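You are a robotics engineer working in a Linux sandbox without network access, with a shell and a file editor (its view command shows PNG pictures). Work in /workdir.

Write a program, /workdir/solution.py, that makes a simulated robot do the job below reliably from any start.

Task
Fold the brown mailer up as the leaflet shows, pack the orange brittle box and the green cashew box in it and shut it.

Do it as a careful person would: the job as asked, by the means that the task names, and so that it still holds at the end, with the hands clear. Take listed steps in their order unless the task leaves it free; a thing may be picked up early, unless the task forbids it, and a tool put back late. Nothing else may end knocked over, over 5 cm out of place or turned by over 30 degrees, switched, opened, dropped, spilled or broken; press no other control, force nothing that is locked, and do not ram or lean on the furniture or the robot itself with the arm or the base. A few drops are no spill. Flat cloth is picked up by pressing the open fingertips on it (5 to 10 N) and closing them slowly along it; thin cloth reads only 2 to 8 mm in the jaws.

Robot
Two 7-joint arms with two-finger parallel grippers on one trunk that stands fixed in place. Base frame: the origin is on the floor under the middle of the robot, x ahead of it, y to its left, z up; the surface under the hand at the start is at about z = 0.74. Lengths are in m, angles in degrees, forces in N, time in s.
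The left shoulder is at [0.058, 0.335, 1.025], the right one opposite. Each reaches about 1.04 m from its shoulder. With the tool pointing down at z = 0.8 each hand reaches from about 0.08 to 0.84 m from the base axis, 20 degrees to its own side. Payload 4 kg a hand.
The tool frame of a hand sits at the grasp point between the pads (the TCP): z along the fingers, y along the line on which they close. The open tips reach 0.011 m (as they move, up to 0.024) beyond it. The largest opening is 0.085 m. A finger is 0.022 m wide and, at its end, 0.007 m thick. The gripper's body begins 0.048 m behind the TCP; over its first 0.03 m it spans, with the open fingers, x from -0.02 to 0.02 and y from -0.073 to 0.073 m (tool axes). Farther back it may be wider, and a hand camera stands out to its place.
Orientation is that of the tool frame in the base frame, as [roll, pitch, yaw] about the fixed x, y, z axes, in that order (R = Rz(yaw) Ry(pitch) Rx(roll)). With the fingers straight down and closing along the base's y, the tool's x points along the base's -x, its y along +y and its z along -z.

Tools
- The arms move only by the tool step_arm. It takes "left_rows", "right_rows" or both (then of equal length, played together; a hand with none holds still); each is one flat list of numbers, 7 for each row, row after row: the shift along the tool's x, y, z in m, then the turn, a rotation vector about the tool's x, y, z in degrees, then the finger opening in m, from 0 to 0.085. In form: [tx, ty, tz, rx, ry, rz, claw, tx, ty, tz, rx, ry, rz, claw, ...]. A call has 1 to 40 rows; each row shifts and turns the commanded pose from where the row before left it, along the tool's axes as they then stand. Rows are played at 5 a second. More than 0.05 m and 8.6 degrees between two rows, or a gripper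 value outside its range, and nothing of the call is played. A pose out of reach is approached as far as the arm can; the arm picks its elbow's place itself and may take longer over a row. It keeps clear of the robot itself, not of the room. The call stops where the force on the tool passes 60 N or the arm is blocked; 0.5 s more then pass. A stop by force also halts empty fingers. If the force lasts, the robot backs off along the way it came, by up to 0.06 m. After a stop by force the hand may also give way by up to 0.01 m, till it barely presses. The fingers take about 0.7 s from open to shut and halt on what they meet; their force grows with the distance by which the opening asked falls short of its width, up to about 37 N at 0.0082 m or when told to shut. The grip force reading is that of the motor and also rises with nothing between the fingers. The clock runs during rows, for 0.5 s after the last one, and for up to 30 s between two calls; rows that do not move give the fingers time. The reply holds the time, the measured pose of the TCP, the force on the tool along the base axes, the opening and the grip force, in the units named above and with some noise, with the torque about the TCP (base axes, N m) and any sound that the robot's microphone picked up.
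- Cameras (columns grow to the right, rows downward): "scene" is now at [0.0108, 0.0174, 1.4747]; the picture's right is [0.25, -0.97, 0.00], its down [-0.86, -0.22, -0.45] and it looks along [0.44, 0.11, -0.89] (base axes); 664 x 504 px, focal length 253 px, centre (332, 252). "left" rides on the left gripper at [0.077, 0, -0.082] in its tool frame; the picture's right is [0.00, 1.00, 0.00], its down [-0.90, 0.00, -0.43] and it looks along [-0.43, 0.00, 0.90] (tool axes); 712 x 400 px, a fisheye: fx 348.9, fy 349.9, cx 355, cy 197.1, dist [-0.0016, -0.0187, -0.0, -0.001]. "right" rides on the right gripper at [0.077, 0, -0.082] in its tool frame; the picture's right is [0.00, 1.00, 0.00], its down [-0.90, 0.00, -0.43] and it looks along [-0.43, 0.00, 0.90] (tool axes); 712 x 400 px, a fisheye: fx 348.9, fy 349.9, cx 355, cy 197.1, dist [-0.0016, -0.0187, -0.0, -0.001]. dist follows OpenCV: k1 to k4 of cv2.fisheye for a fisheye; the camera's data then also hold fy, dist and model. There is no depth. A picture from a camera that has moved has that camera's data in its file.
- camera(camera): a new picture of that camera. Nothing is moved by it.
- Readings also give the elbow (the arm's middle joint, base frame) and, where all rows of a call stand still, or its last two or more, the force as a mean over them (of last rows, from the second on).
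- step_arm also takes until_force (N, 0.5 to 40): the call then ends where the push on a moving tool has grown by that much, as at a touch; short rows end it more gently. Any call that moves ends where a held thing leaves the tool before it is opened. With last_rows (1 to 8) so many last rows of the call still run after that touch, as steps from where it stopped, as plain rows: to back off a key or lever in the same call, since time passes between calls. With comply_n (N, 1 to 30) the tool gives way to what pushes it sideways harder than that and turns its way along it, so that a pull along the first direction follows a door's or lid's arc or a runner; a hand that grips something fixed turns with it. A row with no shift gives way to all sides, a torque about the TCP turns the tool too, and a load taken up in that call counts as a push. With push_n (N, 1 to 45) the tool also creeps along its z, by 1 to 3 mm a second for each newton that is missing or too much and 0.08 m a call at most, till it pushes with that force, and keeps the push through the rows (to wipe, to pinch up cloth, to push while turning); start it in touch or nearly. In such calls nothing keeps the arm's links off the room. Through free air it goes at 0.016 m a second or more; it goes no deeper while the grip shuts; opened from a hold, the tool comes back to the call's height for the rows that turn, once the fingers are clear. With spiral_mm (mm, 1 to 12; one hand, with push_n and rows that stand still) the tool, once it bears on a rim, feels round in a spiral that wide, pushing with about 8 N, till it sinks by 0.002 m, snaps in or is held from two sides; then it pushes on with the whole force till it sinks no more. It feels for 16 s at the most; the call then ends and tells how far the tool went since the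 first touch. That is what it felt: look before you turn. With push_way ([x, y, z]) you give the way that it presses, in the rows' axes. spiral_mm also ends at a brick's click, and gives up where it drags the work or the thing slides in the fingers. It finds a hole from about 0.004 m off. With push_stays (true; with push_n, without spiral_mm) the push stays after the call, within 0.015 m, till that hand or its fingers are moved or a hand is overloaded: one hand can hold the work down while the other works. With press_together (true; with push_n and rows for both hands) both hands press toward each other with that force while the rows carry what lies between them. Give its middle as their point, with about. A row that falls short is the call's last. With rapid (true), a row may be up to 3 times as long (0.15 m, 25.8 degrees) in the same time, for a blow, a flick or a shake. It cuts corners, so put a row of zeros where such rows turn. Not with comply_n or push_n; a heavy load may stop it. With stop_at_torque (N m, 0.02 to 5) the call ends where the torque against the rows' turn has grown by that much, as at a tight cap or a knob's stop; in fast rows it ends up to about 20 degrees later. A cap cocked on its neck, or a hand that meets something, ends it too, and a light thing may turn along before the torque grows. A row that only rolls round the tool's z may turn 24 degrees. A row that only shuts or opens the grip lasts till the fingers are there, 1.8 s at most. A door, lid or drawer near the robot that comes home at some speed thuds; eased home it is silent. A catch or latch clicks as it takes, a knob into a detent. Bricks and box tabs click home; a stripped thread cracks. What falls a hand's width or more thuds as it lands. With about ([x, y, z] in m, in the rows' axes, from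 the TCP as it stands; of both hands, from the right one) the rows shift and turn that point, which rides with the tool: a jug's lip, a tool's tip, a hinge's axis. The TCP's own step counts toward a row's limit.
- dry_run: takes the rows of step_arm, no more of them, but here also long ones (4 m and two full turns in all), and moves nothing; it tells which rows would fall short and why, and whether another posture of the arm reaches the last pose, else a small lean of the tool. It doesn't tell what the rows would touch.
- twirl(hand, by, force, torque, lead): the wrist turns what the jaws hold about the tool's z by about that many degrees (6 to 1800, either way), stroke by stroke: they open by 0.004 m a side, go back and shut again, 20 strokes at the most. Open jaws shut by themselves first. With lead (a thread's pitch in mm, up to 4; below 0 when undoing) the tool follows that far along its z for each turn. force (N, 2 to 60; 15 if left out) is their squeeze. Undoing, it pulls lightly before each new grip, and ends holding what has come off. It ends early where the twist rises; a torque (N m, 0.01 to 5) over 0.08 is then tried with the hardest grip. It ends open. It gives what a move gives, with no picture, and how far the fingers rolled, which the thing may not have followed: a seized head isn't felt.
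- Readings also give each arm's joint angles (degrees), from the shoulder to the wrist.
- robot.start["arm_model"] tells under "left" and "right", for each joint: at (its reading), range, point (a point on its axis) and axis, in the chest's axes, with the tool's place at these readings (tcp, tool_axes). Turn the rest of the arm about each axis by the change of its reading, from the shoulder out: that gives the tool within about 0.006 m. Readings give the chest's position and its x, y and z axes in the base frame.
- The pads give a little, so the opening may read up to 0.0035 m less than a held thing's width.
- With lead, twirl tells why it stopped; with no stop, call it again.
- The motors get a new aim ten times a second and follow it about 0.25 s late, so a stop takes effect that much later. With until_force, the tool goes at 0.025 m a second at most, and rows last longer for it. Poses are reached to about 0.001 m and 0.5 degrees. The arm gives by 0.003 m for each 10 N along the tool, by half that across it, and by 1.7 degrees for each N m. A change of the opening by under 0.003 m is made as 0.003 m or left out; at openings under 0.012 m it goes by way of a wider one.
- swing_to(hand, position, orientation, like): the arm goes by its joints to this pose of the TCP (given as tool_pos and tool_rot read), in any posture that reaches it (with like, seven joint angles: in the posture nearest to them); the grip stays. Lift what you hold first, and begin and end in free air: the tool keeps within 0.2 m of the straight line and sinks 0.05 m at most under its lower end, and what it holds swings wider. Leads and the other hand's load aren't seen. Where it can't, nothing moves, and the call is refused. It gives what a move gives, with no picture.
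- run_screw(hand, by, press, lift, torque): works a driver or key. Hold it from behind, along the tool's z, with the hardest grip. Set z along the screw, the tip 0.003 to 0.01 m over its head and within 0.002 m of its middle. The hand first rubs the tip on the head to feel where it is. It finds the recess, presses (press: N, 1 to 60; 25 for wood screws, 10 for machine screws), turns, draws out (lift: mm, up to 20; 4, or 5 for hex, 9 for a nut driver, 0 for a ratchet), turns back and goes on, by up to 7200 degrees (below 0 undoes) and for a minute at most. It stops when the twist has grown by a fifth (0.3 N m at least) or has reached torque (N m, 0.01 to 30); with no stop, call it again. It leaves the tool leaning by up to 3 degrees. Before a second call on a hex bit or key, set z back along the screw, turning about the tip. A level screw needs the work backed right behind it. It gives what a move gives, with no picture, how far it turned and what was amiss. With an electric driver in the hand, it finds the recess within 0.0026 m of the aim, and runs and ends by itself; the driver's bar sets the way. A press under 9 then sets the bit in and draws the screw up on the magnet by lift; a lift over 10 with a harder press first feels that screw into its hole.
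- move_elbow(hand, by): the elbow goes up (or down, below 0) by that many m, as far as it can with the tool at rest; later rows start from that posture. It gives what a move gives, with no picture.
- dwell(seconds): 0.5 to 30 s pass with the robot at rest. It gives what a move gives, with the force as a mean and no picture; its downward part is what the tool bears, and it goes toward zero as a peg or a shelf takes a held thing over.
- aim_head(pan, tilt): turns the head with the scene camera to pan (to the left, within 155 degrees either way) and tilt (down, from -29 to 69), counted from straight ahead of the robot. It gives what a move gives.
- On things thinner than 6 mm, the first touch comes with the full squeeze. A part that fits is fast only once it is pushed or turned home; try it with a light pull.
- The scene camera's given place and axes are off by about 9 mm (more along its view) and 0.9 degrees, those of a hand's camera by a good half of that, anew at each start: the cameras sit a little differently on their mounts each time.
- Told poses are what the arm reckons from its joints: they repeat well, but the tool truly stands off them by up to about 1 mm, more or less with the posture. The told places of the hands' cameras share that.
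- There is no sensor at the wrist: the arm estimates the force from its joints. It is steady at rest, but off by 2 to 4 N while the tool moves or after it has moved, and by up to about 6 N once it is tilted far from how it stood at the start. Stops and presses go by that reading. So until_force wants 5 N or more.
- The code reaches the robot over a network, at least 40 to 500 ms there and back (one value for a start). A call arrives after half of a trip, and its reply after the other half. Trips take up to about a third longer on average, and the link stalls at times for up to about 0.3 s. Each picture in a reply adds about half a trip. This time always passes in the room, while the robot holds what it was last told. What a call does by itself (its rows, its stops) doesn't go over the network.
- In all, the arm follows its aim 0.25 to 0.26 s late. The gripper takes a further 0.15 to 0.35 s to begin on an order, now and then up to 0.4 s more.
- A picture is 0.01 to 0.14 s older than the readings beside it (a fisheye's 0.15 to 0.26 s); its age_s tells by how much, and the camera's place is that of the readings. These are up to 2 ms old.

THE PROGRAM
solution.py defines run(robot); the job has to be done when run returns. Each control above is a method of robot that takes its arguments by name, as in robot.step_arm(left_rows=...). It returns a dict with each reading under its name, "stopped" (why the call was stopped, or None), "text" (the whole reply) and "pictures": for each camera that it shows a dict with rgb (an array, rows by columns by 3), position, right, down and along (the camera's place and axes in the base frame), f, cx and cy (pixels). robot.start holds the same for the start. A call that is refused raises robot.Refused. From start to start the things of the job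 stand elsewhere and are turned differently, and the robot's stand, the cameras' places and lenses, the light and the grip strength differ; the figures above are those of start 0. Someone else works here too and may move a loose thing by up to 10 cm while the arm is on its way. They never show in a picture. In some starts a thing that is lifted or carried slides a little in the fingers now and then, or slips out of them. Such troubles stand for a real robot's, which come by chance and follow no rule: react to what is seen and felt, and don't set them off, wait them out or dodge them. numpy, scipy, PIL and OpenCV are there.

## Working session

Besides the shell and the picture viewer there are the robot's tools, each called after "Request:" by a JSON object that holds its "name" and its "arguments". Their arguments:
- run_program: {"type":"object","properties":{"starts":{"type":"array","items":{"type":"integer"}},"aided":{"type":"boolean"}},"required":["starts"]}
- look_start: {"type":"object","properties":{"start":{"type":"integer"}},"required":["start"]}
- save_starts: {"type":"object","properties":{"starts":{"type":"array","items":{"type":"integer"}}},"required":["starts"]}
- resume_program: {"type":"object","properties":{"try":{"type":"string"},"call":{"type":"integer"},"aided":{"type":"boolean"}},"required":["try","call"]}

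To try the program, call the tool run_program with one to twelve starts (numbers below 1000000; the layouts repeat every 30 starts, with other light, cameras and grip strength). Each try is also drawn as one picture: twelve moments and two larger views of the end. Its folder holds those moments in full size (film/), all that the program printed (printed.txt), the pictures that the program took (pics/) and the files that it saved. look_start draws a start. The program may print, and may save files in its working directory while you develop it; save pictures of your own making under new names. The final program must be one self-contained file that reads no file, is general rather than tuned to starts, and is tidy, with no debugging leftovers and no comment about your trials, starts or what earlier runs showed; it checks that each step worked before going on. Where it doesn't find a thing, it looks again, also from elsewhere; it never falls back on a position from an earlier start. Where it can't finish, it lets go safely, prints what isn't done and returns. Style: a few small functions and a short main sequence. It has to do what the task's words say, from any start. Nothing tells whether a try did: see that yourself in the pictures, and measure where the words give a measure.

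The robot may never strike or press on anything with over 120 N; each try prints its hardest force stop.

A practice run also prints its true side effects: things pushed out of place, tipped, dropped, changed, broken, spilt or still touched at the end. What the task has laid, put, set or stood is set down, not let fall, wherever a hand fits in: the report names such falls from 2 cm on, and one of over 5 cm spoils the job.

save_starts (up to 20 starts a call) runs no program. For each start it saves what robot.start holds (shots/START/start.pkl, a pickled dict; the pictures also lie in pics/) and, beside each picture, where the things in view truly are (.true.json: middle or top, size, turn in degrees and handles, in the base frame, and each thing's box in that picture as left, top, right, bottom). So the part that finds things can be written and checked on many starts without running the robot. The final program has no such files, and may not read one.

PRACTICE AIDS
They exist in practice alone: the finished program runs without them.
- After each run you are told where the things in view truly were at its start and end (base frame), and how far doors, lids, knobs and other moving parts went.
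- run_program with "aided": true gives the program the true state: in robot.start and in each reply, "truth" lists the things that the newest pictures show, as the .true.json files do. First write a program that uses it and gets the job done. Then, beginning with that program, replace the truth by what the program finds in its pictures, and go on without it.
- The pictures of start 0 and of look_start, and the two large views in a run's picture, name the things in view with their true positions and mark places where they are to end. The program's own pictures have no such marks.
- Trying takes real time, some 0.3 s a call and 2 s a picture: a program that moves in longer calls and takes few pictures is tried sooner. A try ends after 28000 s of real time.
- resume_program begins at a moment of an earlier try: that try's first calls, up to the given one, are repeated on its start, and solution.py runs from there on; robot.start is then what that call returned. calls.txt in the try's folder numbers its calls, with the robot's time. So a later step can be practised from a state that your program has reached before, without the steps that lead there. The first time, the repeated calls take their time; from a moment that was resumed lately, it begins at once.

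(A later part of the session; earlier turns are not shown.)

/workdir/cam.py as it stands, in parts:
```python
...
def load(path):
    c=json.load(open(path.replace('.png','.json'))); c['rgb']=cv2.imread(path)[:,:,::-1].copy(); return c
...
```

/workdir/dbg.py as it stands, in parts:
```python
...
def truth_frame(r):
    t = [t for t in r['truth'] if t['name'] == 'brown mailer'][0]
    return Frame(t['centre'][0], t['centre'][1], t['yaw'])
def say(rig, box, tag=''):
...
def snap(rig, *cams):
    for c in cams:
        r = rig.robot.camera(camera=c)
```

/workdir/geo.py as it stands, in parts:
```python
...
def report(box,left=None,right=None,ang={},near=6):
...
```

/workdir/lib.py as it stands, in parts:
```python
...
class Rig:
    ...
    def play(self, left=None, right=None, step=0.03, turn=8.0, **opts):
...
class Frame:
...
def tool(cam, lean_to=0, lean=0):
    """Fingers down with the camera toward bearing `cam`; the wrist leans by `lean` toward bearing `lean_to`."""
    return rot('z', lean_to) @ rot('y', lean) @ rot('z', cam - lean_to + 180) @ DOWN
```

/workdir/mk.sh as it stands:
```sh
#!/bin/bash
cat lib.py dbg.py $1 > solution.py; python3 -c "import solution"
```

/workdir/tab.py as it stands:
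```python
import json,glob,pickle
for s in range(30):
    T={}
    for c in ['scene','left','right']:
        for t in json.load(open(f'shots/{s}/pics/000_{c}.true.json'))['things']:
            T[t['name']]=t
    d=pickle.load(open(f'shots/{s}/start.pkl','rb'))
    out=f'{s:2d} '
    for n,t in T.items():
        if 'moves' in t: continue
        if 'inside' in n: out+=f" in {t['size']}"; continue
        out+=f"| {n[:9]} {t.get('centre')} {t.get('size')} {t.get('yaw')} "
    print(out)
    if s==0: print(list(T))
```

```bash
cd /workdir && cat geo.py kin.py cam.py e1.py
```

```text
"""Point-cloud model of the hand (tool frame, mm) and of the mailer's panels."""
import numpy as np, cv2
from functools import lru_cache
from scipy.spatial import cKDTree
from lib import rot, reach
def prism(poly,x0,x1,s=2.5):
    poly=np.array(poly,float); pts=[]
    for a,b in zip(poly,np.roll(poly,-1,0)):
        n=max(1,int(np.linalg.norm(b-a)/s)); pts+=[a+(b-a)*i/n for i in range(n)]
    pts=np.array(pts); xs=np.linspace(x0,x1,max(2,int((x1-x0)/s)+1))
    out=[np.c_[np.full(len(pts),x),pts] for x in xs]
    g=np.array([(y,z) for y in np.arange(poly[:,0].min(),poly[:,0].max(),s*1.5) for z in np.arange(poly[:,1].min(),poly[:,1].max(),s*1.5) if cv2.pointPolygonTest(poly.astype(np.float32),(float(y),float(z)),False)>0]).reshape(-1,2)
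    out+=[np.c_[np.full(len(g),x),g] for x in (x0,x1)]
    return np.vstack(out)
def hull(cs):
    pts=np.array([(y+r*np.cos(a),z+r*np.sin(a)) for y,z,r in cs for a in np.arange(0,6.28,0.5)],np.float32)
    return cv2.convexHull(pts)[:,0]
def cyl(r,z0,z1,s=5,ry=None):
    a=np.linspace(0,2*np.pi,int(2*np.pi*r/s),endpoint=False); ry=ry or r
    P=[np.c_[r*np.cos(a),ry*np.sin(a),np.full(len(a),z)] for z in np.linspace(z0,z1,int(abs(z1-z0)/s)+1)]
    P+=[np.c_[f*r*np.cos(a),f*ry*np.sin(a),np.full(len(a),z1)] for f in (0.85,0.7,0.5,0.3)]
    return np.vstack(P)
NAMES=['padP','padN','folP','folN','link','body','cam','wrist']
@lru_cache(200)
def hand(wmm):
    h=wmm/2; t=reach(wmm/1000)*1000; parts=[]
    ang=np.arctan2(h-5.7,t+33)-np.arctan2(37,44); 
    de=(30.6+31.5*np.cos(-ang)+4.1*np.sin(-ang), -83.5+31.5*np.sin(-ang)-4.1*np.cos(-ang))
    for i,sg in enumerate((1,-1)):
        m=np.array([1,sg,1])
        parts.append((i,prism([(h,t),(h+7,t),(h+7,t-37.5),(h,t-37.5)],-11,11,1.5)*m))
        parts.append((2+i,prism([(h+7,t-3),(h+11.5,t-5),(h+13.5,t-33),(h+7,t-37)],-9,9)*m))
        parts.append((2+i,prism(hull([(h+7.5,t-42,6),(h+25.5,t-47,6),(h+11,t-35,3)]),-13.5,13.5)*m))
        parts.append((4,prism(hull([(h+7.5,t-42,6),(13.2,-77.5,6)]),-18.5,18.5,4)*m))
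        parts.append((4,prism(hull([(h+25.5,t-47,6),(*de,8)]),-13.5,13.5,4)*m))
        parts.append((4,prism(hull([(30.6,-83.5,7),(*de,6.5)]),-13.5,13.5,4)*m))
    parts.append((5,cyl(37.5,-142,-92,ry=40))); parts.append((5,prism([(-42,-92),(-36,-66),(-18,-48),(18,-48),(36,-66),(42,-92)],-18,18,4)))
    parts.append((5,prism([(-20,-72),(20,-72),(20,-112),(-20,-112)],-56,-30,4)))
    c=prism([(-15,0),(15,0),(15,-28),(-15,-28)],-14,14,4)@rot('y',-25.5).T+[77,0,-82]
    parts.append((6,c)); parts.append((6,prism([(-46,-143),(46,-143),(46,-170),(-46,-170)],40,75,5)))
    parts.append((7,cyl(45,-350,-142,8)))
    return np.vstack([p for _,p in parts]), np.concatenate([np.full(len(p),i) for i,p in parts])

T=1.35
def mir(p): return [(-x,y) for x,y in p]
EAR=[(100,63),(158,63),(160,65),(160,106),(135,120),(100,123)]
WING=[(91.8,128),(100,128.5),(114,135),(126,146),(138,162),(147,179),(147,220),(91.8,238)]
PANELS={'base':(None,None,None,[(-103.3,-61.5),(103.3,-61.5),(103.3,61.5),(-103.3,61.5)]),
 'F':('base',(0,-61.5),(-1,0),[(-101,-61.5),(101,-61.5),(101,-124),(-101,-124)]),
 'B':('base',(0,61.5),(1,0),[(-101,61.5),(101,61.5),(101,124.5),(-101,124.5)]),
 'LID':('B',(0,124.5),(1,0),[(-92,124.5),(92,124.5),(92,244),(-92,244)]),
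 'T':('LID',(0,244),(1,0),[(-88,244),(88,244),(88,288),(83,299),(72,303.5),(-72,303.5),(-83,299),(-88,288)])}
for n,s in (('r',1),('l',-1)):
    f=(lambda p:p) if s>0 else mir
    PANELS[n+'be']=('B',(s*100,0),(0,-s),f(EAR)); PANELS[n+'fe']=('F',(s*100,0),(0,-s),f([(x,-y) for x,y in EAR]))
    PANELS[n+'w']=('LID',(s*91.8,0),(0,-s),f(WING))
    PANELS[n+'o']=('base',(s*103.3,0),(0,-s),f([(103.3,-62),(166.2,-62.5),(166.2,62.5),(103.3,62)]))
    PANELS[n+'t']=(n+'o',(s*166.2,0),(0,-s),f([(166.2,-60),(173.1,-60),(173.1,60),(166.2,60)]))
    PANELS[n+'i']=(n+'t',(s*173.1,0),(0,-s),f([(173.1,-59),(235.5,-56),(235.5,56),(173.1,59)]))
from scipy.spatial.transform import Rotation as Rot
def frames(ang):
    F={'base':(np.eye(3),np.array([0,0,T]))}
    for n,(par,pt,ax,_) in PANELS.items():
        if par is None: continue
        Q=Rot.from_rotvec(np.array([*ax,0])*ang.get(n,0),degrees=True).as_matrix(); p=np.array([*pt,0.])
        R,t=F[par]; F[n]=(R@Q,R@(p-Q@p)+t)
    return F
def panel_dist(P,ang):
    out={}
    for n,(R,t) in frames(ang).items():
        L=(P-t)@R; poly=np.array(PANELS[n][3],float)
        if cv2.contourArea(poly.astype(np.float32),True)<0: poly=poly[::-1]
        e=np.roll(poly,-1,0)-poly; N=np.c_[e[:,1],-e[:,0]]; N/=np.linalg.norm(N,axis=1)[:,None]
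        d2=(L[:,:2]@N.T-(poly*N).sum(1)).max(1); dz=np.abs(L[:,2])-T
        out[n]=np.where((d2>0)&(dz>0),np.hypot(d2,dz),np.maximum(d2,dz))
    return out
def cloud(pose,box):
    p,R,w=pose; H,ids=hand(round(w*1000)); return H@(box.R.T@R).T+1000*box.R.T@(p-box.o),ids
def report(box,left=None,right=None,ang={},near=6):
    s=''; C={}
    for h,pose in (('L',left),('R',right)):
        if pose is None: continue
        P,ids=C[h]=cloud(pose,box); d=panel_dist(P,ang); d['table']=P[:,2]; s+=f' {h}:'
        for n,v in d.items():
            for grp in (ids<2,ids>=2):
                i=np.flatnonzero(grp)[v[grp].argmin()]
                if v[i]<near: s+=f' {n}/{NAMES[ids[i]]} {v[i]:.1f}'
    if len(C)==2:
        d,j=cKDTree(C['L'][0]).query(C['R'][0]); i=d.argmin()
        s+=f" | hands {d[i]:.0f} (L {NAMES[C['L'][1][j[i]]]}, R {NAMES[C['R'][1][i]]})"
    return s
def draw(box,left=None,right=None,ang={},sc=0.9):
    ims=[]
    for ax in ((0,2),(1,2),(0,1)):
        im=np.full((int(420*sc),int(520*sc),3),255,np.uint8); off=np.array([260,40 if ax[1]==2 else 180])
        px=lambda P: np.c_[(P[:,ax[0]]+off[0])*sc,(420-P[:,ax[1]]-off[1])*sc].astype(np.int32)
        for pose,col in ((left,(255,120,0)),(right,(0,0,255))):
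            if pose is None: continue
            q=px(cloud(pose,box)[0]); q=q[(q[:,0]>=0)&(q[:,1]>=0)&(q[:,0]<im.shape[1])&(q[:,1]<im.shape[0])]; im[q[:,1],q[:,0]]=col
        for n,(R,t) in frames(ang).items():
            cv2.polylines(im,[px(np.c_[PANELS[n][3],np.zeros(len(PANELS[n][3]))]@R.T+t)],True,(0,110,0),1)
        ims.append(im)
    return np.hstack(ims)
import numpy as np, pickle
from scipy.spatial.transform import Rotation as Rot
class Arm:
    def __init__(s, start, h):
        m=start['arm_model'][h]; s.h=h
        s.q0=np.array(m['at']); s.lim=np.array(m['range']); c=np.array(start['chest position'])
        s.pt=np.array(m['point'])+c; s.ax=np.array(m['axis']); s.ax/=np.linalg.norm(s.ax,axis=1)[:,None]
        s.tcp=np.array(m['tcp'])+c; s.Rt=Rot.from_matrix(np.array(m['tool_axes']).T).as_matrix()
    def fk(s,q):
        R=np.eye(3); t=np.zeros(3); P=[];A=[]
        for i in range(7):
            p=R@s.pt[i]+t; a=R@s.ax[i]; P.append(p); A.append(a)
            th=np.radians(q[i]-s.q0[i]); K=np.array([[0,-a[2],a[1]],[a[2],0,-a[0]],[-a[1],a[0],0]])
            Q=np.eye(3)+np.sin(th)*K+(1-np.cos(th))*K@K
            R=Q@R; t=Q@(t-p)+p
        return R@s.tcp+t, R@s.Rt, np.array(P), np.array(A)
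    def jac(s,q):
        p,R,P,A=s.fk(q)
        return p,R,P,np.vstack([np.cross(A,p-P).T,A.T])
    def ik(s,q,pd,Rd,it=30):
        q=np.array(q,float)
        for _ in range(it):
            p,R,P,J=s.jac(q)
            e=np.r_[pd-p,Rot.from_matrix(Rd@R.T).as_rotvec()]
            if np.linalg.norm(e)<1e-5: break
            dq=J.T@np.linalg.solve(J@J.T+1e-4*np.eye(6),e)
            dq*=min(1,0.3/np.abs(dq).max())
            q=np.clip(q+np.degrees(dq),s.lim[:,0],s.lim[:,1])
        return q,np.linalg.norm(e)
if __name__=='__main__':
    for i in range(30):
        d=pickle.load(open(f'shots/{i}/start.pkl','rb'))
        print(i,d['left_joint angles'],np.round(d['left_elbow'],2),d['left_tool_rot'][2],'|',d['right_joint angles'],np.round(d['right_elbow'],2), d['chest position'][2])
import json,cv2,numpy as np
def load(path):
    c=json.load(open(path.replace('.png','.json'))); c['rgb']=cv2.imread(path)[:,:,::-1].copy(); return c
def project(c,P):
    P=np.asarray(P,float); d=P-np.array(c['position'])
    x,y,z=d@np.array(c['right']),d@np.array(c['down']),d@np.array(c['along'])
    if c.get('model')=='fisheye':
        r=np.hypot(x,y)+1e-12; t=np.arctan2(r,z); k=c['dist']
        td=t*(1+k[0]*t**2+k[1]*t**4+k[2]*t**6+k[3]*t**8)
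        return np.stack([c['cx']+c['f']*td*x/r,c['cy']+c['fy']*td*y/r],-1)
    return np.stack([c['cx']+c['f']*x/z,c['cy']+c['f']*y/z],-1)
def plane(c,o,u,v,ur,vr,res):
    U,V=np.meshgrid(np.arange(ur[0],ur[1],res),np.arange(vr[1],vr[0],-res))
    P=np.array(o)+U[...,None]*np.array(u)+V[...,None]*np.array(v)
    m=project(c,P).astype(np.float32)
    return cv2.remap(c['rgb'],m[...,0],m[...,1],cv2.INTER_CUBIC)

def run(robot):
    rig = Rig(robot); box = truth_frame(robot.start)
    P = box.pose
    RL = tool(-90,135,45)
    rig.play(left=[P([15,-32,150],RL), P([15,-32,25],RL), P([15,-32,-6],RL)]); say(rig,box,'hold')
    rig.play(right=[P([130,-80,200],tool(b),0.04) for b in (-90,-180,-270,-360)], turn=8.5)
    u=25
    for lean,push in ((5,7),(5,12)):
        def A(v,z): return P([u,v,z],tool(0,-90,lean),0.05,1)
        rig.play(right=[A(-130,30),A(-130,10),A(-130,-1)]); say(rig,box,'above')
        rig.play(right=[A(-124+push,-1)],step=0.003); say(rig,box,'edge')
        def arc(a): return A(-61.5+push-62.5*np.cos(np.radians(a)),-0.5+62*np.sin(np.radians(a)))
        for a in (5,10,15,22,40):
            rig.play(right=[arc(a-2.5),arc(a)] if a<40 else [arc(28),arc(34),arc(40)]); say(rig,box,f'arc{a}')
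        rig.play(right=[A(-135,35)]); say(rig,box,'off')
        if [t for t in rig.last['truth'] if t['name'].endswith('front wall')][0]['now']>10: break
    rig.play(right=[A(-150,35)])
    rig.play(left=[P([15,-32,25],RL),P([-30,10,25],RL), P([-30,10,-3],RL)]); say(rig,box,'hold')
    RR=tool(-90,-90,12)
    u=50
    rig.play(right=[P([90,-140,100],tool(0)),P([90,-140,100],tool(90)),P([90,-140,100],tool(180)),P([90,-140,100],tool(-90))])
    rig.play(right=[P([u,-145,60],RR),P([u,-145,5],RR)])
    rig.play(right=[P([u,-120,5],RR)]);  say(rig,box,'under')
    if [t for t in rig.last['truth'] if t['name'].endswith('front wall')][0]['now']<10: return
    def push(a): 
        c,s=np.cos(np.radians(a)),np.sin(np.radians(a))
        return P([u,-61.5-11-40*c-1.4*s,1.4+40*s-15*c],RR)
    for a in (60,90,105,120):
        rig.play(right=[push(t) for t in range(30,a+1,15)]); say(rig,box,f'push{a}')
        rig.play(right=[push(t) for t in range(a,29,-15)]); say(rig,box,f'off')
    for i in range(2):
        rig.last = robot.dwell(seconds=20); say(rig,box,'dwell')
    snap(rig,'scene')
```

View /workdir/start0/pics/000_scene.png

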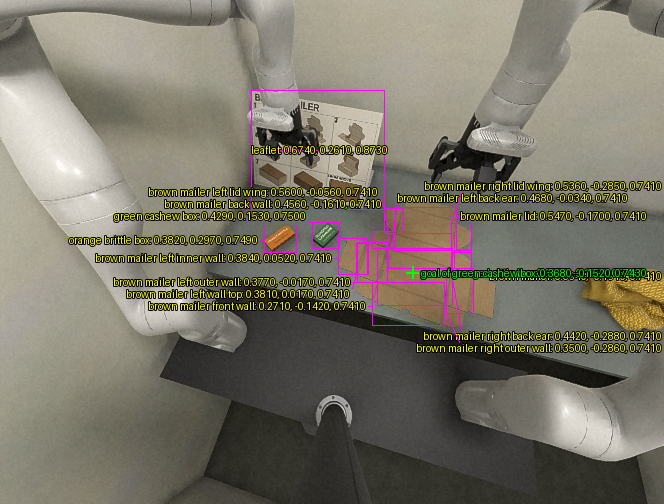

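```bash
cd /workdir && ls pics runs runs/003* runs/003*/pics | head -80; python3 -c "
import json
for t in json.load(open('shots/0/pics/000_scene.true.json')): print(t)
" 2>&1 | cut -c1-420 | head -30; ls shots/0 shots/0/pics
```

```text
pics:

runs:
003_start0
004_start4
005_start2
006_start2
007_start2
008_start2
009_start2
010_start2
011_start2
012_start2
013_start2
014_start2
015_start2
016_start2

runs/003_start0:
calls.txt
film
film.png
pics
printed.txt
solution.py
truth.json

runs/003_start0/pics:
000_left.json
000_left.png
000_right.json
000_right.png
000_scene.json
000_scene.png
014_right.json
014_right.png
time_s
things
shots/0:
pics
start.pkl

shots/0/pics:
000_left.json
000_left.png
000_left.true.json
000_right.json
000_right.png
000_right.true.json
000_scene.json
000_scene.png
000_scene.true.json
```

```bash
cd /workdir && python3 -c "
import json
for t in json.load(open('shots/0/pics/000_scene.true.json'))['things']: print(t)
" 2>&1 | cut -c1-520 | head -30; ls runs/004*/pics
```

```text
{'name': 'brown mailer', 'centre': [0.364, -0.151, 0.741], 'size': [0.206, 0.123, 0.003], 'yaw': -96.0, 'tilt': 0, 'foot_top_z': [0.74, 0.743], 'box': [377, 248, 452, 305]}
{'name': 'orange brittle box', 'centre': [0.382, 0.297, 0.749], 'size': [0.095, 0.045, 0.018], 'yaw': -34.0, 'tilt': 0, 'foot_top_z': [0.74, 0.758], 'box': [264, 225, 296, 252]}
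{'name': 'brown mailer inside', 'top': [0.368, -0.152, 0.743], 'size': [0.162, 0.096], 'yaw': -96.0}
{'name': 'green cashew box', 'centre': [0.429, 0.153, 0.75], 'size': [0.08, 0.05, 0.02], 'yaw': -27.0, 'tilt': 0, 'foot_top_z': [0.74, 0.76], 'box': [312, 222, 339, 248]}
{'name': 'leaflet', 'centre': [0.674, 0.261, 0.873], 'size': [0.42, 0.193, 0.265], 'yaw': -92.0, 'tilt': 0, 'foot_top_z': [0.74, 1.005], 'box': [251, 90, 384, 209]}
{'name': 'brown mailer back wall', 'centre': [0.456, -0.161, 0.741], 'moves': 'turns', 'axis': [-0.1, -0.99, 0.0], 'pivot': [0.425, -0.158, 0.741], 'now': -0.0, 'shut_open': [90.0, 0.0], 'box': [388, 233, 454, 268]}
{'name': 'brown mailer left inner wall', 'centre': [0.384, 0.052, 0.741], 'handles': [[0.387, 0.075, 0.741]], 'moves': 'turns', 'axis': [0.99, -0.1, 0.0], 'pivot': [0.381, 0.021, 0.741], 'now': 0.0, 'shut_open': [90.0, 0.0], 'box': [338, 238, 367, 274]}
{'name': 'brown mailer lid', 'centre': [0.547, -0.17, 0.741], 'moves': 'turns', 'axis': [-0.1, -0.99, 0.0], 'pivot': [0.488, -0.164, 0.741], 'now': -0.0, 'shut_open': [90.0, 0.0], 'box': [395, 207, 456, 250]}
{'name': 'brown mailer left back ear', 'centre': [0.468, -0.034, 0.741], 'handles': [[0.466, -0.012, 0.741]], 'moves': 'turns', 'axis': [0.99, -0.1, 0.0], 'pivot': [0.467, -0.062, 0.741], 'now': 0.0, 'shut_open': [90.0, 0.0], 'box': [372, 231, 393, 248]}
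{'name': 'brown mailer left outer wall', 'centre': [0.377, -0.017, 0.741], 'moves': 'turns', 'axis': [0.99, -0.1, 0.0], 'pivot': [0.374, -0.049, 0.741], 'now': 0.0, 'shut_open': [90.0, 0.0], 'box': [357, 242, 387, 282]}
{'name': 'brown mailer right back ear', 'centre': [0.442, -0.288, 0.741], 'handles': [[0.436, -0.309, 0.741]], 'moves': 'turns', 'axis': [-0.99, 0.1, 0.0], 'pivot': [0.447, -0.26, 0.741], 'now': 0.0, 'shut_open': [90.0, 0.0], 'box': [451, 252, 471, 273]}
{'name': 'brown mailer left lid wing', 'centre': [0.56, -0.056, 0.741], 'handles': [[0.575, -0.034, 0.741]], 'moves': 'turns', 'axis': [0.99, -0.1, 0.0], 'pivot': [0.555, -0.079, 0.741], 'now': 0.0, 'shut_open': [90.0, 0.0], 'box': [384, 208, 403, 233]}
{'name': 'brown mailer left wall top', 'centre': [0.381, 0.017, 0.741], 'moves': 'turns', 'axis': [0.99, -0.1, 0.0], 'pivot': [0.381, 0.014, 0.741], 'now': 0.0, 'shut_open': [90.0, 0.0], 'box': [356, 243, 368, 274]}
{'name': 'brown mailer front wall', 'centre': [0.271, -0.142, 0.741], 'moves': 'turns', 'axis': [0.1, 0.99, 0.0], 'pivot': [0.302, -0.145, 0.741], 'now': 0.0, 'shut_open': [90.0, 0.0], 'box': [372, 282, 444, 325]}
{'name': 'brown mailer right outer wall', 'centre': [0.35, -0.286, 0.741], 'moves': 'turns', 'axis': [-0.99, 0.1, 0.0], 'pivot': [0.353, -0.254, 0.741], 'now': 0.0, 'shut_open': [90.0, 0.0], 'box': [446, 268, 473, 313]}
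{'name': 'brown mailer right lid wing', 'centre': [0.536, -0.285, 0.741], 'handles': [[0.547, -0.309, 0.741]], 'moves': 'turns', 'axis': [-0.99, 0.1, 0.0], 'pivot': [0.536, -0.262, 0.741], 'now': 0.0, 'shut_open': [90.0, 0.0], 'box': [451, 223, 471, 250]}
000_left.json
000_left.png
000_right.json
000_right.png
000_scene.json
000_scene.png
003_left.json
003_left.png
007_left.json
007_left.png
010_left.json
010_left.png
014_left.json
014_left.png
017_left.json
017_left.png
021_left.json
021_left.png
024_right.json
024_right.png
028_right.json
028_right.png
032_right.json
032_right.png
035_right.json
035_right.png
039_right.json
039_right.png
042_right.json
042_right.png
```

View /workdir/m2.png

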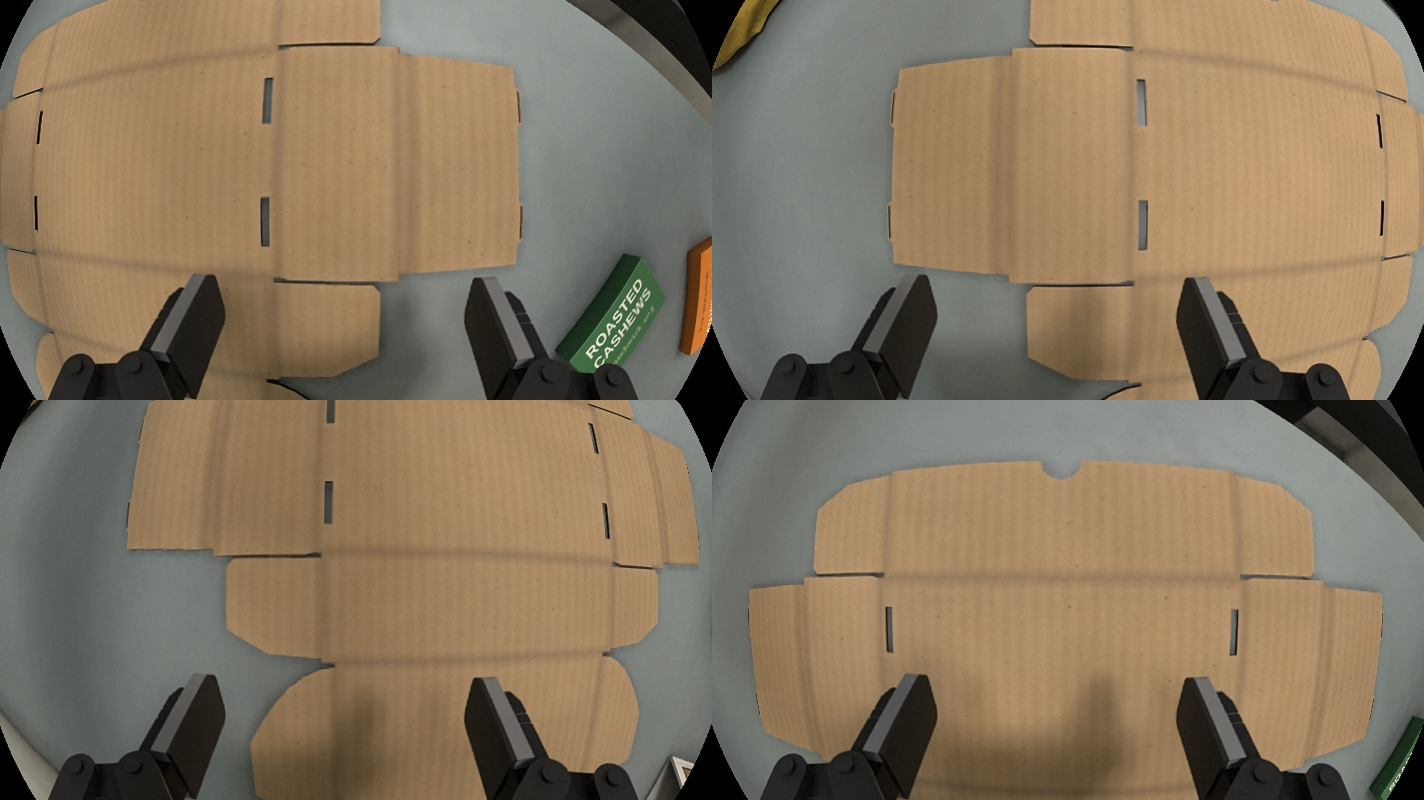

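View /workdir/runs/003_start0/pics/014_right.png

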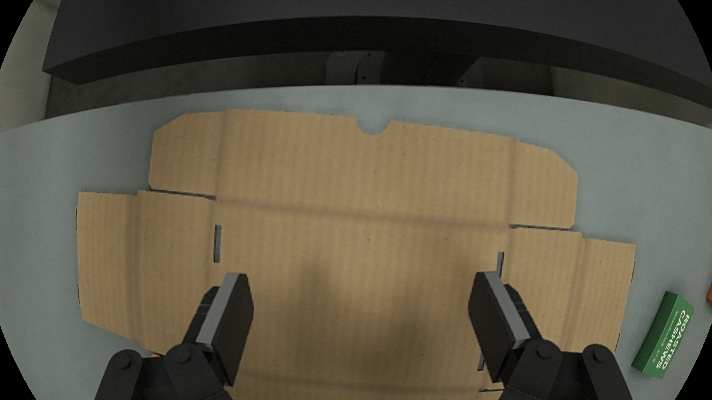

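```bash
cd /workdir && python3 tab.py 2>&1 | cut -c1-200; cat runs/016*/log.txt | cut -c1-220
```

```text
 0 | brown mai [0.364, -0.151, 0.741] [0.206, 0.123, 0.003] -96.0 | orange br [0.382, 0.297, 0.749] [0.095, 0.045, 0.018] -34.0  in [0.162, 0.096]| green cas [0.429, 0.153, 0.75] [0.08, 0.05, 0.02] -2
['brown mailer', 'orange brittle box', 'brown mailer inside', 'green cashew box', 'leaflet', 'brown mailer back wall', 'brown mailer left inner wall', 'brown mailer lid', 'brown mailer left back ear',
 1 | brown mai [0.354, -0.075, 0.741] [0.206, 0.123, 0.003] -89.0 | orange br [0.498, 0.169, 0.749] [0.095, 0.045, 0.018] -169.0  in [0.162, 0.096]| green cas [0.456, 0.252, 0.75] [0.08, 0.05, 0.02] -
 2 | brown mai [0.482, -0.13, 0.741] [0.206, 0.123, 0.003] -85.0 | orange br [0.53, 0.176, 0.749] [0.095, 0.045, 0.018] -7.0  in [0.162, 0.096]| green cas [0.421, 0.306, 0.75] [0.08, 0.05, 0.02] -1.0 
 3 | brown mai [0.408, -0.102, 0.741] [0.206, 0.123, 0.003] -94.0 | orange br [0.435, 0.285, 0.749] [0.095, 0.045, 0.018] 44.0  in [0.162, 0.096]| green cas [0.529, 0.123, 0.75] [0.08, 0.05, 0.02] 69.
 4 | brown mai [0.482, -0.141, 0.741] [0.206, 0.123, 0.003] -68.0 | orange br [0.41, 0.308, 0.749] [0.095, 0.045, 0.018] 34.0  in [0.162, 0.096]| green cas [0.457, 0.19, 0.75] [0.08, 0.05, 0.02] 161.0
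 5 | brown mai [0.332, -0.128, 0.741] [0.206, 0.123, 0.003] -102.0 | orange br [0.33, 0.2, 0.749] [0.095, 0.045, 0.018] 47.0  in [0.162, 0.096]| green cas [0.487, 0.209, 0.75] [0.08, 0.05, 0.02] -6.0 
 6 | brown mai [0.503, -0.119, 0.741] [0.206, 0.123, 0.003] 114.0 | orange br [0.326, 0.246, 0.749] [0.095, 0.045, 0.018] 53.0  in [0.162, 0.096]| green cas [0.496, 0.222, 0.75] [0.08, 0.05, 0.02] 85.
 7 | brown mai [0.353, -0.098, 0.741] [0.206, 0.123, 0.003] -113.0 | orange br [0.509, 0.12, 0.749] [0.095, 0.045, 0.018] -47.0  in [0.162, 0.096]| green cas [0.44, 0.295, 0.75] [0.08, 0.05, 0.02] 10.
 8 | brown mai [0.422, -0.005, 0.741] [0.206, 0.123, 0.003] -102.0 | orange br [0.392, 0.426, 0.749] [0.095, 0.045, 0.018] 37.0  in [0.162, 0.096]| green cas [0.452, 0.295, 0.75] [0.08, 0.05, 0.02] 13
 9 | brown mai [0.471, -0.209, 0.741] [0.206, 0.123, 0.003] -63.0 | orange br [0.427, 0.177, 0.749] [0.095, 0.045, 0.018] -43.0  in [0.162, 0.096]| green cas [0.458, 0.299, 0.75] [0.08, 0.05, 0.02] -1
10 | brown mai [0.36, -0.123, 0.741] [0.206, 0.123, 0.003] -82.0 | orange br [0.321, 0.172, 0.749] [0.095, 0.045, 0.018] -175.0  in [0.162, 0.096]| green cas [0.379, 0.268, 0.75] [0.08, 0.05, 0.02] 13
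11 | brown mai [0.46, -0.067, 0.741] [0.206, 0.123, 0.003] -138.0 | orange br [0.415, 0.197, 0.749] [0.095, 0.045, 0.018] 135.0  in [0.162, 0.096]| green cas [0.533, 0.265, 0.75] [0.08, 0.05, 0.02] -4
12 | brown mai [0.34, -0.104, 0.741] [0.206, 0.123, 0.003] -119.0 | orange br [0.345, 0.212, 0.749] [0.095, 0.045, 0.018] -31.0  in [0.162, 0.096]| green cas [0.479, 0.23, 0.75] [0.08, 0.05, 0.02] 43.
13 | brown mai [0.442, -0.097, 0.741] [0.206, 0.123, 0.003] -108.0 | orange br [0.347, 0.228, 0.749] [0.095, 0.045, 0.018] -19.0  in [0.162, 0.096]| green cas [0.466, 0.253, 0.75] [0.08, 0.05, 0.02] 6
14 | brown mai [0.467, -0.082, 0.741] [0.206, 0.123, 0.003] -123.0 | orange br [0.425, 0.18, 0.749] [0.095, 0.045, 0.018] 4.0  in [0.162, 0.096]| green cas [0.474, 0.286, 0.75] [0.08, 0.05, 0.02] 61.0
15 | brown mai [0.459, -0.171, 0.741] [0.206, 0.123, 0.003] -81.0 | orange br [0.357, 0.13, 0.749] [0.095, 0.045, 0.018] -4.0  in [0.162, 0.096]| green cas [0.447, 0.323, 0.75] [0.08, 0.05, 0.02] 160.
16 | brown mai [0.345, -0.081, 0.741] [0.206, 0.123, 0.003] -84.0 | orange br [0.346, 0.354, 0.749] [0.095, 0.045, 0.018] -118.0  in [0.162, 0.096]| green cas [0.313, 0.213, 0.75] [0.08, 0.05, 0.02] 9
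17 | brown mai [0.338, -0.07, 0.741] [0.206, 0.123, 0.003] -98.0 | orange br [0.314, 0.244, 0.749] [0.095, 0.045, 0.018] 150.0  in [0.162, 0.096]| green cas [0.496, 0.147, 0.75] [0.08, 0.05, 0.02] -83
18 | brown mai [0.337, -0.061, 0.741] [0.206, 0.123, 0.003] -110.0 | orange br [0.301, 0.185, 0.749] [0.095, 0.045, 0.018] -73.0  in [0.162, 0.096]| green cas [0.416, 0.272, 0.75] [0.08, 0.05, 0.02] 1
19 | brown mai [0.379, -0.045, 0.741] [0.206, 0.123, 0.003] -113.0 | orange br [0.348, 0.278, 0.749] [0.095, 0.045, 0.018] 73.0  in [0.162, 0.096]| green cas [0.467, 0.283, 0.75] [0.08, 0.05, 0.02] 15
20 | brown mai [0.446, -0.065, 0.741] [0.206, 0.123, 0.003] -95.0 | orange br [0.608, 0.258, 0.749] [0.095, 0.045, 0.018] 172.0  in [0.162, 0.096]| green cas [0.468, 0.327, 0.75] [0.08, 0.05, 0.02] -1
21 | brown mai [0.391, -0.115, 0.741] [0.206, 0.123, 0.003] -84.0 | orange br [0.285, 0.25, 0.749] [0.095, 0.045, 0.018] 22.0  in [0.162, 0.096]| green cas [0.415, 0.282, 0.75] [0.08, 0.05, 0.02] -168
22 | brown mai [0.516, -0.159, 0.741] [0.206, 0.123, 0.003] 18.0 | orange br [0.336, 0.266, 0.749] [0.095, 0.045, 0.018] 96.0  in [0.162, 0.096]| green cas [0.57, 0.163, 0.75] [0.08, 0.05, 0.02] -101.
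23 | brown mai [0.422, -0.135, 0.741] [0.206, 0.123, 0.003] 162.0 | orange br [0.416, 0.128, 0.749] [0.095, 0.045, 0.018] -28.0  in [0.162, 0.096]| green cas [0.499, 0.299, 0.75] [0.08, 0.05, 0.02] -1
24 | brown mai [0.528, -0.094, 0.741] [0.206, 0.123, 0.003] -112.0 | orange br [0.496, 0.387, 0.749] [0.095, 0.045, 0.018] -10.0  in [0.162, 0.096]| green cas [0.6, 0.251, 0.75] [0.08, 0.05, 0.02] 49.
25 | brown mai [0.461, -0.058, 0.741] [0.206, 0.123, 0.003] -84.0 | orange br [0.376, 0.356, 0.749] [0.095, 0.045, 0.018] 136.0  in [0.162, 0.096]| green cas [0.51, 0.39, 0.75] [0.08, 0.05, 0.02] -79.
26 | brown mai [0.496, -0.098, 0.741] [0.206, 0.123, 0.003] -97.0 | orange br [0.403, 0.232, 0.749] [0.095, 0.045, 0.018] -147.0  in [0.162, 0.096]| green cas [0.328, 0.078, 0.75] [0.08, 0.05, 0.02] 7
27 | brown mai [0.396, -0.061, 0.741] [0.206, 0.123, 0.003] -109.0 | orange br [0.301, 0.207, 0.749] [0.095, 0.045, 0.018] -33.0  in [0.162, 0.096]| green cas [0.513, 0.31, 0.75] [0.08, 0.05, 0.02] -1
28 | brown mai [0.34, -0.126, 0.741] [0.206, 0.123, 0.003] -106.0 | orange br [0.352, 0.246, 0.749] [0.095, 0.045, 0.018] -84.0  in [0.162, 0.096]| green cas [0.453, 0.195, 0.75] [0.08, 0.05, 0.02] 15
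29 | brown mai [0.441, -0.084, 0.741] [0.206, 0.123, 0.003] -120.0 | orange br [0.44, 0.199, 0.749] [0.095, 0.045, 0.018] -168.0  in [0.162, 0.096]| green cas [0.561, 0.258, 0.75] [0.08, 0.05, 0.02] 7
[hold] t=4.4 L [ 16.  -32.3   9.1] w0.0 F[-5.8 -1.5 26.3] R [103.7  -1.2 226.4] w85.1 F[ 0.   0.2 -0.2] | M[0. 0. 1.] yaw-85.0 tilt0 
[above] t=14.6 L [ 16.4 -32.2   9.1] w0.0 F[-5.7 -0.6 27.3] R [  25.2 -105.5    2.7] w50.0 F[0.7 0.6 2.5] | M[ 1. -0.  1.] yaw-85.0 tilt0 
[edge] t=16.1 L [ 16.8 -31.7   9.2] w0.0 F[-3.6 -0.2 26.4] R [ 25.2 -98.5   2.2] w51.4 F[-0.8 -9.4  5.8] | M[1. 1. 1.] yaw-85.0 tilt0 
[arc5] t=17.1 L [ 17.4 -30.7   9.1] w0.0 F[-4.1  0.1 25.4] R [ 25.4 -97.5   5.5] w51.1 F[-0.6 -8.2 -2.1] | M[1. 2. 1.] yaw-85.0 tilt0 F=3
[arc10] t=18.1 L [ 17.5 -30.5   9.1] w0.0 F[-3.9  0.2 25.6] R [ 26.  -96.9  10.8] w50.7 F[-1.3 -7.  -2.1] | M[1. 2. 1.] yaw-85.0 tilt0 F=8
[arc15] t=19.1 L [ 17.6 -30.4   9.1] w0.0 F[-3.8  0.2 25.6] R [ 25.5 -90.4  18.3] w50.0 F[-1.8 -0.3 -1.8] | M[1. 2. 1.] yaw-85.0 tilt0 
[arc22] t=20.1 L [ 17.7 -30.4   9.1] w0.0 F[-3.7  0.3 25.7] R [ 25.4 -87.4  25.3] w50.0 F[-0.3 -0.4 -1.5] | M[1. 2. 1.] yaw-85.0 tilt0 
[arc40] t=21.3 L [ 17.7 -30.3   9.1] w0.0 F[-3.8  0.3 25.6] R [ 25.  -77.6  41.9] w50.0 F[-0.1  0.9 -0.7] | M[1. 2. 1.] yaw-85.0 tilt0 
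[off] t=22.3 L [ 17.7 -30.4   9.1] w0.0 F[-3.6  0.4 25.5] R [  25.1 -110.4   37.7] w50.0 F[-0.5 -0.3  0. ] | M[1. 2. 1.] yaw-85.0 tilt0 
[above] t=23.5 L [ 17.7 -30.3   9.1] w0.0 F[-3.6  0.4 25.4] R [  25.8 -104.9    2.8] w50.3 F[0.8 0.9 2.8] | M[1. 2. 1.] yaw-85.0 tilt0 
[edge] t=25.2 L [ 18.  -28.7   9.2] w0.0 F[-3.1  2.6 24.8] R [ 25.7 -94.8   2.2] w52.2 F[ -3.  -11.4   6. ] | M[2. 4. 1.] yaw-84.0 tilt0 
[arc5] t=26.2 L [ 17.9 -27.9   9. ] w0.0 F[-2.5  2.2 25.8] R [ 26.3 -94.1   5.5] w51.1 F[-0.1 -8.8 -1.5] | M[2. 5. 1.] yaw-84.0 tilt0 F=3
[arc10] t=27.2 L [ 17.9 -27.9   9. ] w0.0 F[-2.4  2.1 25.6] R [ 26.4 -93.1  10.6] w51.1 F[ 0.5 -9.5 -2.1] | M[2. 5. 1.] yaw-84.0 tilt0 F=8
[arc15] t=28.2 L [ 17.9 -27.9   9. ] w0.0 F[-2.4  2.1 25.6] R [ 26.  -92.4  14.9] w51.1 F[ 0.7 -9.8 -2.5] | M[2. 5. 1.] yaw-84.0 tilt0 F=12
[arc22] t=29.2 L [ 18.  -27.8   9. ] w0.0 F[-2.4  2.2 25.6] R [ 26.  -90.6  22.2] w51.1 F[ 0.3 -9.9 -2.5] | M[2. 5. 1.] yaw-84.0 tilt0 F=19
[arc40] t=30.5 L [ 18.  -27.8   9. ] w0.0 F[-2.1  2.3 25.3] R [ 26.1 -79.8  40.8] w51.4 F[  1.3 -11.4   0.9] | M[2. 5. 1.] yaw-84.0 tilt0 F=38
[off] t=31.5 L [ 18.  -27.7   9. ] w0.0 F[-2.1  2.3 25.5] R [  25.3 -110.3   37.2] w50.0 F[-1.2  0.3  0.1] | M[2. 5. 1.] yaw-84.0 tilt0 F=13
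[hold] t=34.1 L [-29.6  10.6   9.1] w0.0 F[-3.4 -0.3 22.4] R [  25.3 -124.6   37.9] w50.0 F[-1.  -0.3 -0.4] | M[1. 3. 1.] yaw-84.0 tilt0 F=13
[under] t=45.9 L [-28.9  13.6   9.1] w0.0 F[-2.6  3.  21.1] R [  51.5 -123.6    5. ] w0.0 F[ 0.3 -8.2  0.5] | M[2. 7. 1.] yaw-83.0 tilt0 F=15
[push60] t=47.0 L [-29.   17.1   9.2] w0.0 F[-0.8  6.2 20.1] R [ 50.8 -96.2  28.8] w0.0 F[-0.3 -7.8  0.3] | M[ 2. 13.  1.] yaw-81.0 tilt0 F=48
[off] t=48.2 L [-28.9  17.1   9.1] w0.0 F[-1.1  5.9 20.5] R [  50.6 -106.9    9. ] w0.0 F[-0.2 -2.3  0.1] | M[ 2. 13.  1.] yaw-81.0 tilt0 F=31
[push90] t=49.9 L [-28.9  17.    9.1] w0.0 F[-1.1  5.9 20.5] R [ 50.1 -74.   41.9] w0.0 F[-1.  -3.3 -0.9] | M[ 2. 13.  1.] yaw-81.0 tilt0 F=72
[off] t=51.6 L [-28.9  17.    9.1] w0.0 F[-1.   5.8 20.5] R [  50.8 -106.5    8.4] w0.0 F[-0.1  0.7 -0.4] | M[ 2. 13.  1.] yaw-81.0 tilt0 F=34
[push105] t=53.3 L [-28.9  17.    9.1] w0.0 F[-0.9  6.  20.2] R [ 49.7 -64.5  44.1] w0.0 F[-2.9 -5.6 -1.6] | M[ 3. 13.  1.] yaw-81.0 tilt0 F=82
[off] t=55.2 L [-28.9  16.9   9.1] w0.0 F[-0.9  5.7 20.5] R [  50.3 -106.5    8.9] w0.0 F[-0.3  0.  -0.7] | M[ 3. 13.  1.] yaw-81.0 tilt0 F=39
[push120] t=57.2 L [-28.8  16.9   9.1] w0.0 F[-0.9  5.8 20.5] R [ 49.3 -54.4  44.6] w0.0 F[-1.5 -3.4 -0.2] | M[ 3. 13.  1.] yaw-81.0 tilt0 F=94
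[off] t=59.2 L [-28.9  16.8   9.1] w0.0 F[-0.8  5.7 20.5] R [  50.5 -107.     8.5] w0.0 F[ 0.3  0.1 -1. ] | M[ 3. 13.  1.] yaw-81.0 tilt0 F=46
[dwell] t=79.8 L [-28.7  16.5   9. ] w0.0 F[-0.7  5.3 20.7] R [  50.6 -107.     8.8] w0.0 F[ 0.4  0.2 -1.2] | M[ 3. 13.  1.] yaw-80.0 tilt0 F=46
[dwell] t=100.4 L [-28.6  16.1   9. ] w0.0 F[-0.6  4.9 20.9] R [  50.6 -106.9    8.8] w0.0 F[ 0.4  0.1 -1.1] | M[ 3. 13.  1.] yaw-80.0 tilt0 F=46
```

```bash
cd /workdir
cat > e3.py <<'E'

def run(robot):
    rig = Rig(robot); box = truth_frame(robot.start)
    P = box.pose
    RL = tool(-90,135,45)
    rig.play(left=[P([15,22,150],RL), P([15,22,25],RL), P([15,22,-11],RL)]); say(rig,box,'hold')
    rig.play(right=[P([130,-80,200],tool(b),0.04) for b in (-90,-180,-270,-360)], turn=8.5)
    u=25
    lean,push=2,11
    def A(v,z,w=0.04): return P([u,v,z],tool(0,-90,lean),w,1)
    rig.play(right=[A(-130,30),A(-130,10),A(-130,-1.5)]); say(rig,box,'above')
    rig.play(right=[A(-124+push,-1.5)],step=0.003); say(rig,box,'edge')
    def arc(a,d=0): return A(-61.5+push*max(0,min(1,(50-a)/25))-62.5*np.cos(np.radians(a)),-0.5+62*np.sin(np.radians(a))-d)
    rig.play(right=[arc(8),arc(16),arc(24)]); say(rig,box,'arc24')
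    rig.play(right=[arc(35),arc(50,3),arc(65,10),arc(80,17)]); say(rig,box,'arc80')
    rig.play(right=[A(-125,45),A(-145,45)]); say(rig,box,'off')
    u=55
    R=tool(0)
    def push(a):
        c,s=np.cos(np.radians(a)),np.sin(np.radians(a))
        if a<90: return P([u,-61.5-10-62.5*c,62.5*s-17],R)
        return P([u,-61.5-7-1.4*s-45*c,1.4+45*s-1.4*c],R)
    rig.play(right=[P([u,-150,70],R,0.04),P([u,-150,70],R),P([u,-140,20],R)])
    for a in (120,150,165,180,190):
        rig.play(right=[push(t) for t in list(range(45,a,15))+[a]]); say(rig,box,f'push{a}')
        rig.play(right=[push(t) for t in range(a//15*15,29,-15)]); say(rig,box,f'off')
    rig.last = robot.dwell(seconds=20); say(rig,box,'dwell')
    snap(rig,'scene')
E
./mk.sh e3.py; python3 -c "
from geo import *; from lib import *
box=Frame(0.48,-0.13,-85);P=box.pose
L=P([15,22,9],tool(-90,135,45))
print(report(box,L,P([25,-72,45],tool(0,-90,2),0.04,1),{'F':80}))
print(report(box,L,P([55,-23,6],tool(0)),{'F':178}))
print(report(box,L,P([55,-40,33],tool(0)),{'F':135}))
"
```

```text
 L: base/padP -1.2 base/folP -0.4 table/padP 0.0 table/folP 2.3 R: F/padP -0.9 | hands 35 (L cam, R body)
 L: base/padP -1.2 base/folP -0.4 table/padP 0.0 table/folP 2.3 R: base/padP 3.3 F/padN 1.7 F/folN 4.7 | hands 23 (L link, R link)
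 L: base/padP -1.2 base/folP -0.4 table/padP 0.0 table/folP 2.3 R: F/padN 0.9 F/folN 1.2 | hands 39 (L cam, R body)
```

Request:
{"name": "run_program", "arguments": {"starts": [2]}}

```text
start 2: the program crashed; ended at 0 s after 0 calls; force stops 0; side effects: none; picture: runs/017_start2/film.png
truly, at the start (base frame, m): brown mailer middle [0.482, -0.13, 0.741], turned -85.0 degrees; orange brittle box middle [0.53, 0.176, 0.749], turned -7.0 degrees; brown mailer inside top [0.486, -0.13, 0.743], turned -85.0 degrees; green cashew box middle [0.421, 0.306, 0.75], turned -1.0 degrees; brown mailer right outer wall middle [0.494, -0.264, 0.741], turned to 0.0 degrees (shut 90.0, open 0.0); brown mailer right wall top middle [0.497, -0.299, 0.741], turned to 0.0 degrees (shut 90.0, open 0.0); brown mailer right front ear middle [0.402, -0.265, 0.741], turned to -0.0 degrees (shut 90.0, open 0.0); brown mailer right back ear middle [0.585, -0.248, 0.741], turned to 0.0 degrees (shut 90.0, open 0.0); brown mailer right inner wall middle [0.5, -0.333, 0.741], turned to 0.0 degrees (shut 90.0, open 0.0); brown mailer front wall middle [0.389, -0.139, 0.741], turned to 0.0 degrees (shut 90.0, open 0.0); brown mailer back wall middle [0.574, -0.121, 0.741], turned to -0.0 degrees (shut 90.0, open 0.0); leaflet middle [0.728, 0.278, 0.873], turned -92.0 degrees; brown mailer right lid wing middle [0.677, -0.228, 0.741], turned to 0.0 degrees (shut 90.0, open 0.0); brown mailer left inner wall middle [0.463, 0.073, 0.741], turned to 0.0 degrees (shut 90.0, open 0.0); brown mailer lid middle [0.665, -0.113, 0.741], turned to -0.0 degrees (shut 90.0, open 0.0); brown mailer left wall top middle [0.466, 0.039, 0.741], turned to 0.0 degrees (shut 90.0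, open 0.0)
truly, at the end (base frame, m): brown mailer middle [0.482, -0.13, 0.741], turned -85.0 degrees; orange brittle box middle [0.53, 0.176, 0.749], turned -7.0 degrees; brown mailer inside top [0.486, -0.13, 0.743], turned -85.0 degrees; green cashew box middle [0.421, 0.306, 0.75], turned -1.0 degrees; brown mailer right outer wall middle [0.494, -0.264, 0.741], turned to 0.0 degrees (shut 90.0, open 0.0); brown mailer right wall top middle [0.497, -0.299, 0.741], turned to 0.0 degrees (shut 90.0, open 0.0); brown mailer right front ear middle [0.402, -0.265, 0.741], turned to -0.0 degrees (shut 90.0, open 0.0); brown mailer right back ear middle [0.585, -0.248, 0.741], turned to 0.0 degrees (shut 90.0, open 0.0); brown mailer right inner wall middle [0.5, -0.333, 0.741], turned to 0.0 degrees (shut 90.0, open 0.0); brown mailer front wall middle [0.389, -0.139, 0.741], turned to 0.0 degrees (shut 90.0, open 0.0); brown mailer back wall middle [0.574, -0.121, 0.741], turned to -0.0 degrees (shut 90.0, open 0.0); leaflet middle [0.728, 0.278, 0.873], turned -92.0 degrees; brown mailer right lid wing middle [0.677, -0.228, 0.741], turned to 0.0 degrees (shut 90.0, open 0.0); brown mailer left inner wall middle [0.463, 0.073, 0.741], turned to 0.0 degrees (shut 90.0, open 0.0); brown mailer lid middle [0.665, -0.113, 0.741], turned to -0.0 degrees (shut 90.0, open 0.0); brown mailer left wall top middle [0.466, 0.039, 0.741], turned to 0.0 degrees (shut 90.0, open 0.0)
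truly, parts that move: brown mailer right outer wall turns from 90 (shut) to 0 (open) degrees: 0 at the start, 0 to 0 on the way, 0 at the end; brown mailer right wall top turns from 90 (shut) to 0 (open) degrees: 0 at the start, 0 to 0 on the way, 0 at the end; brown mailer right front ear turns from 90 (shut) to 0 (open) degrees: -0 at the start, -0 to -0 on the way, -0 at the end; brown mailer right back ear turns from 90 (shut) to 0 (open) degrees: 0 at the start, 0 to 0 on the way, 0 at the end; brown mailer right inner wall turns from 90 (shut) to 0 (open) degrees: 0 at the start, 0 to 0 on the way, 0 at the end; brown mailer front wall turns from 90 (shut) to 0 (open) degrees: 0 at the start, 0 to 0 on the way, 0 at the end; brown mailer back wall turns from 90 (shut) to 0 (open) degrees: -0 at the start, -0 to -0 on the way, -0 at the end; brown mailer right lid wing turns from 90 (shut) to 0 (open) degrees: 0 at the start, 0 to 0 on the way, 0 at the end
Traceback (most recent call last):
  File "solution.py", line 128, in run
    rig = Rig(robot); box = truth_frame(robot.start)
                            ~~~~~~~~~~~^^^^^^^^^^^^^
  File "solution.py", line 103, in truth_frame
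    t = [t for t in r['truth'] if t['name'] == 'brown mailer'][0]
                    ~^^^^^^^^^
KeyError: 'truth'
```

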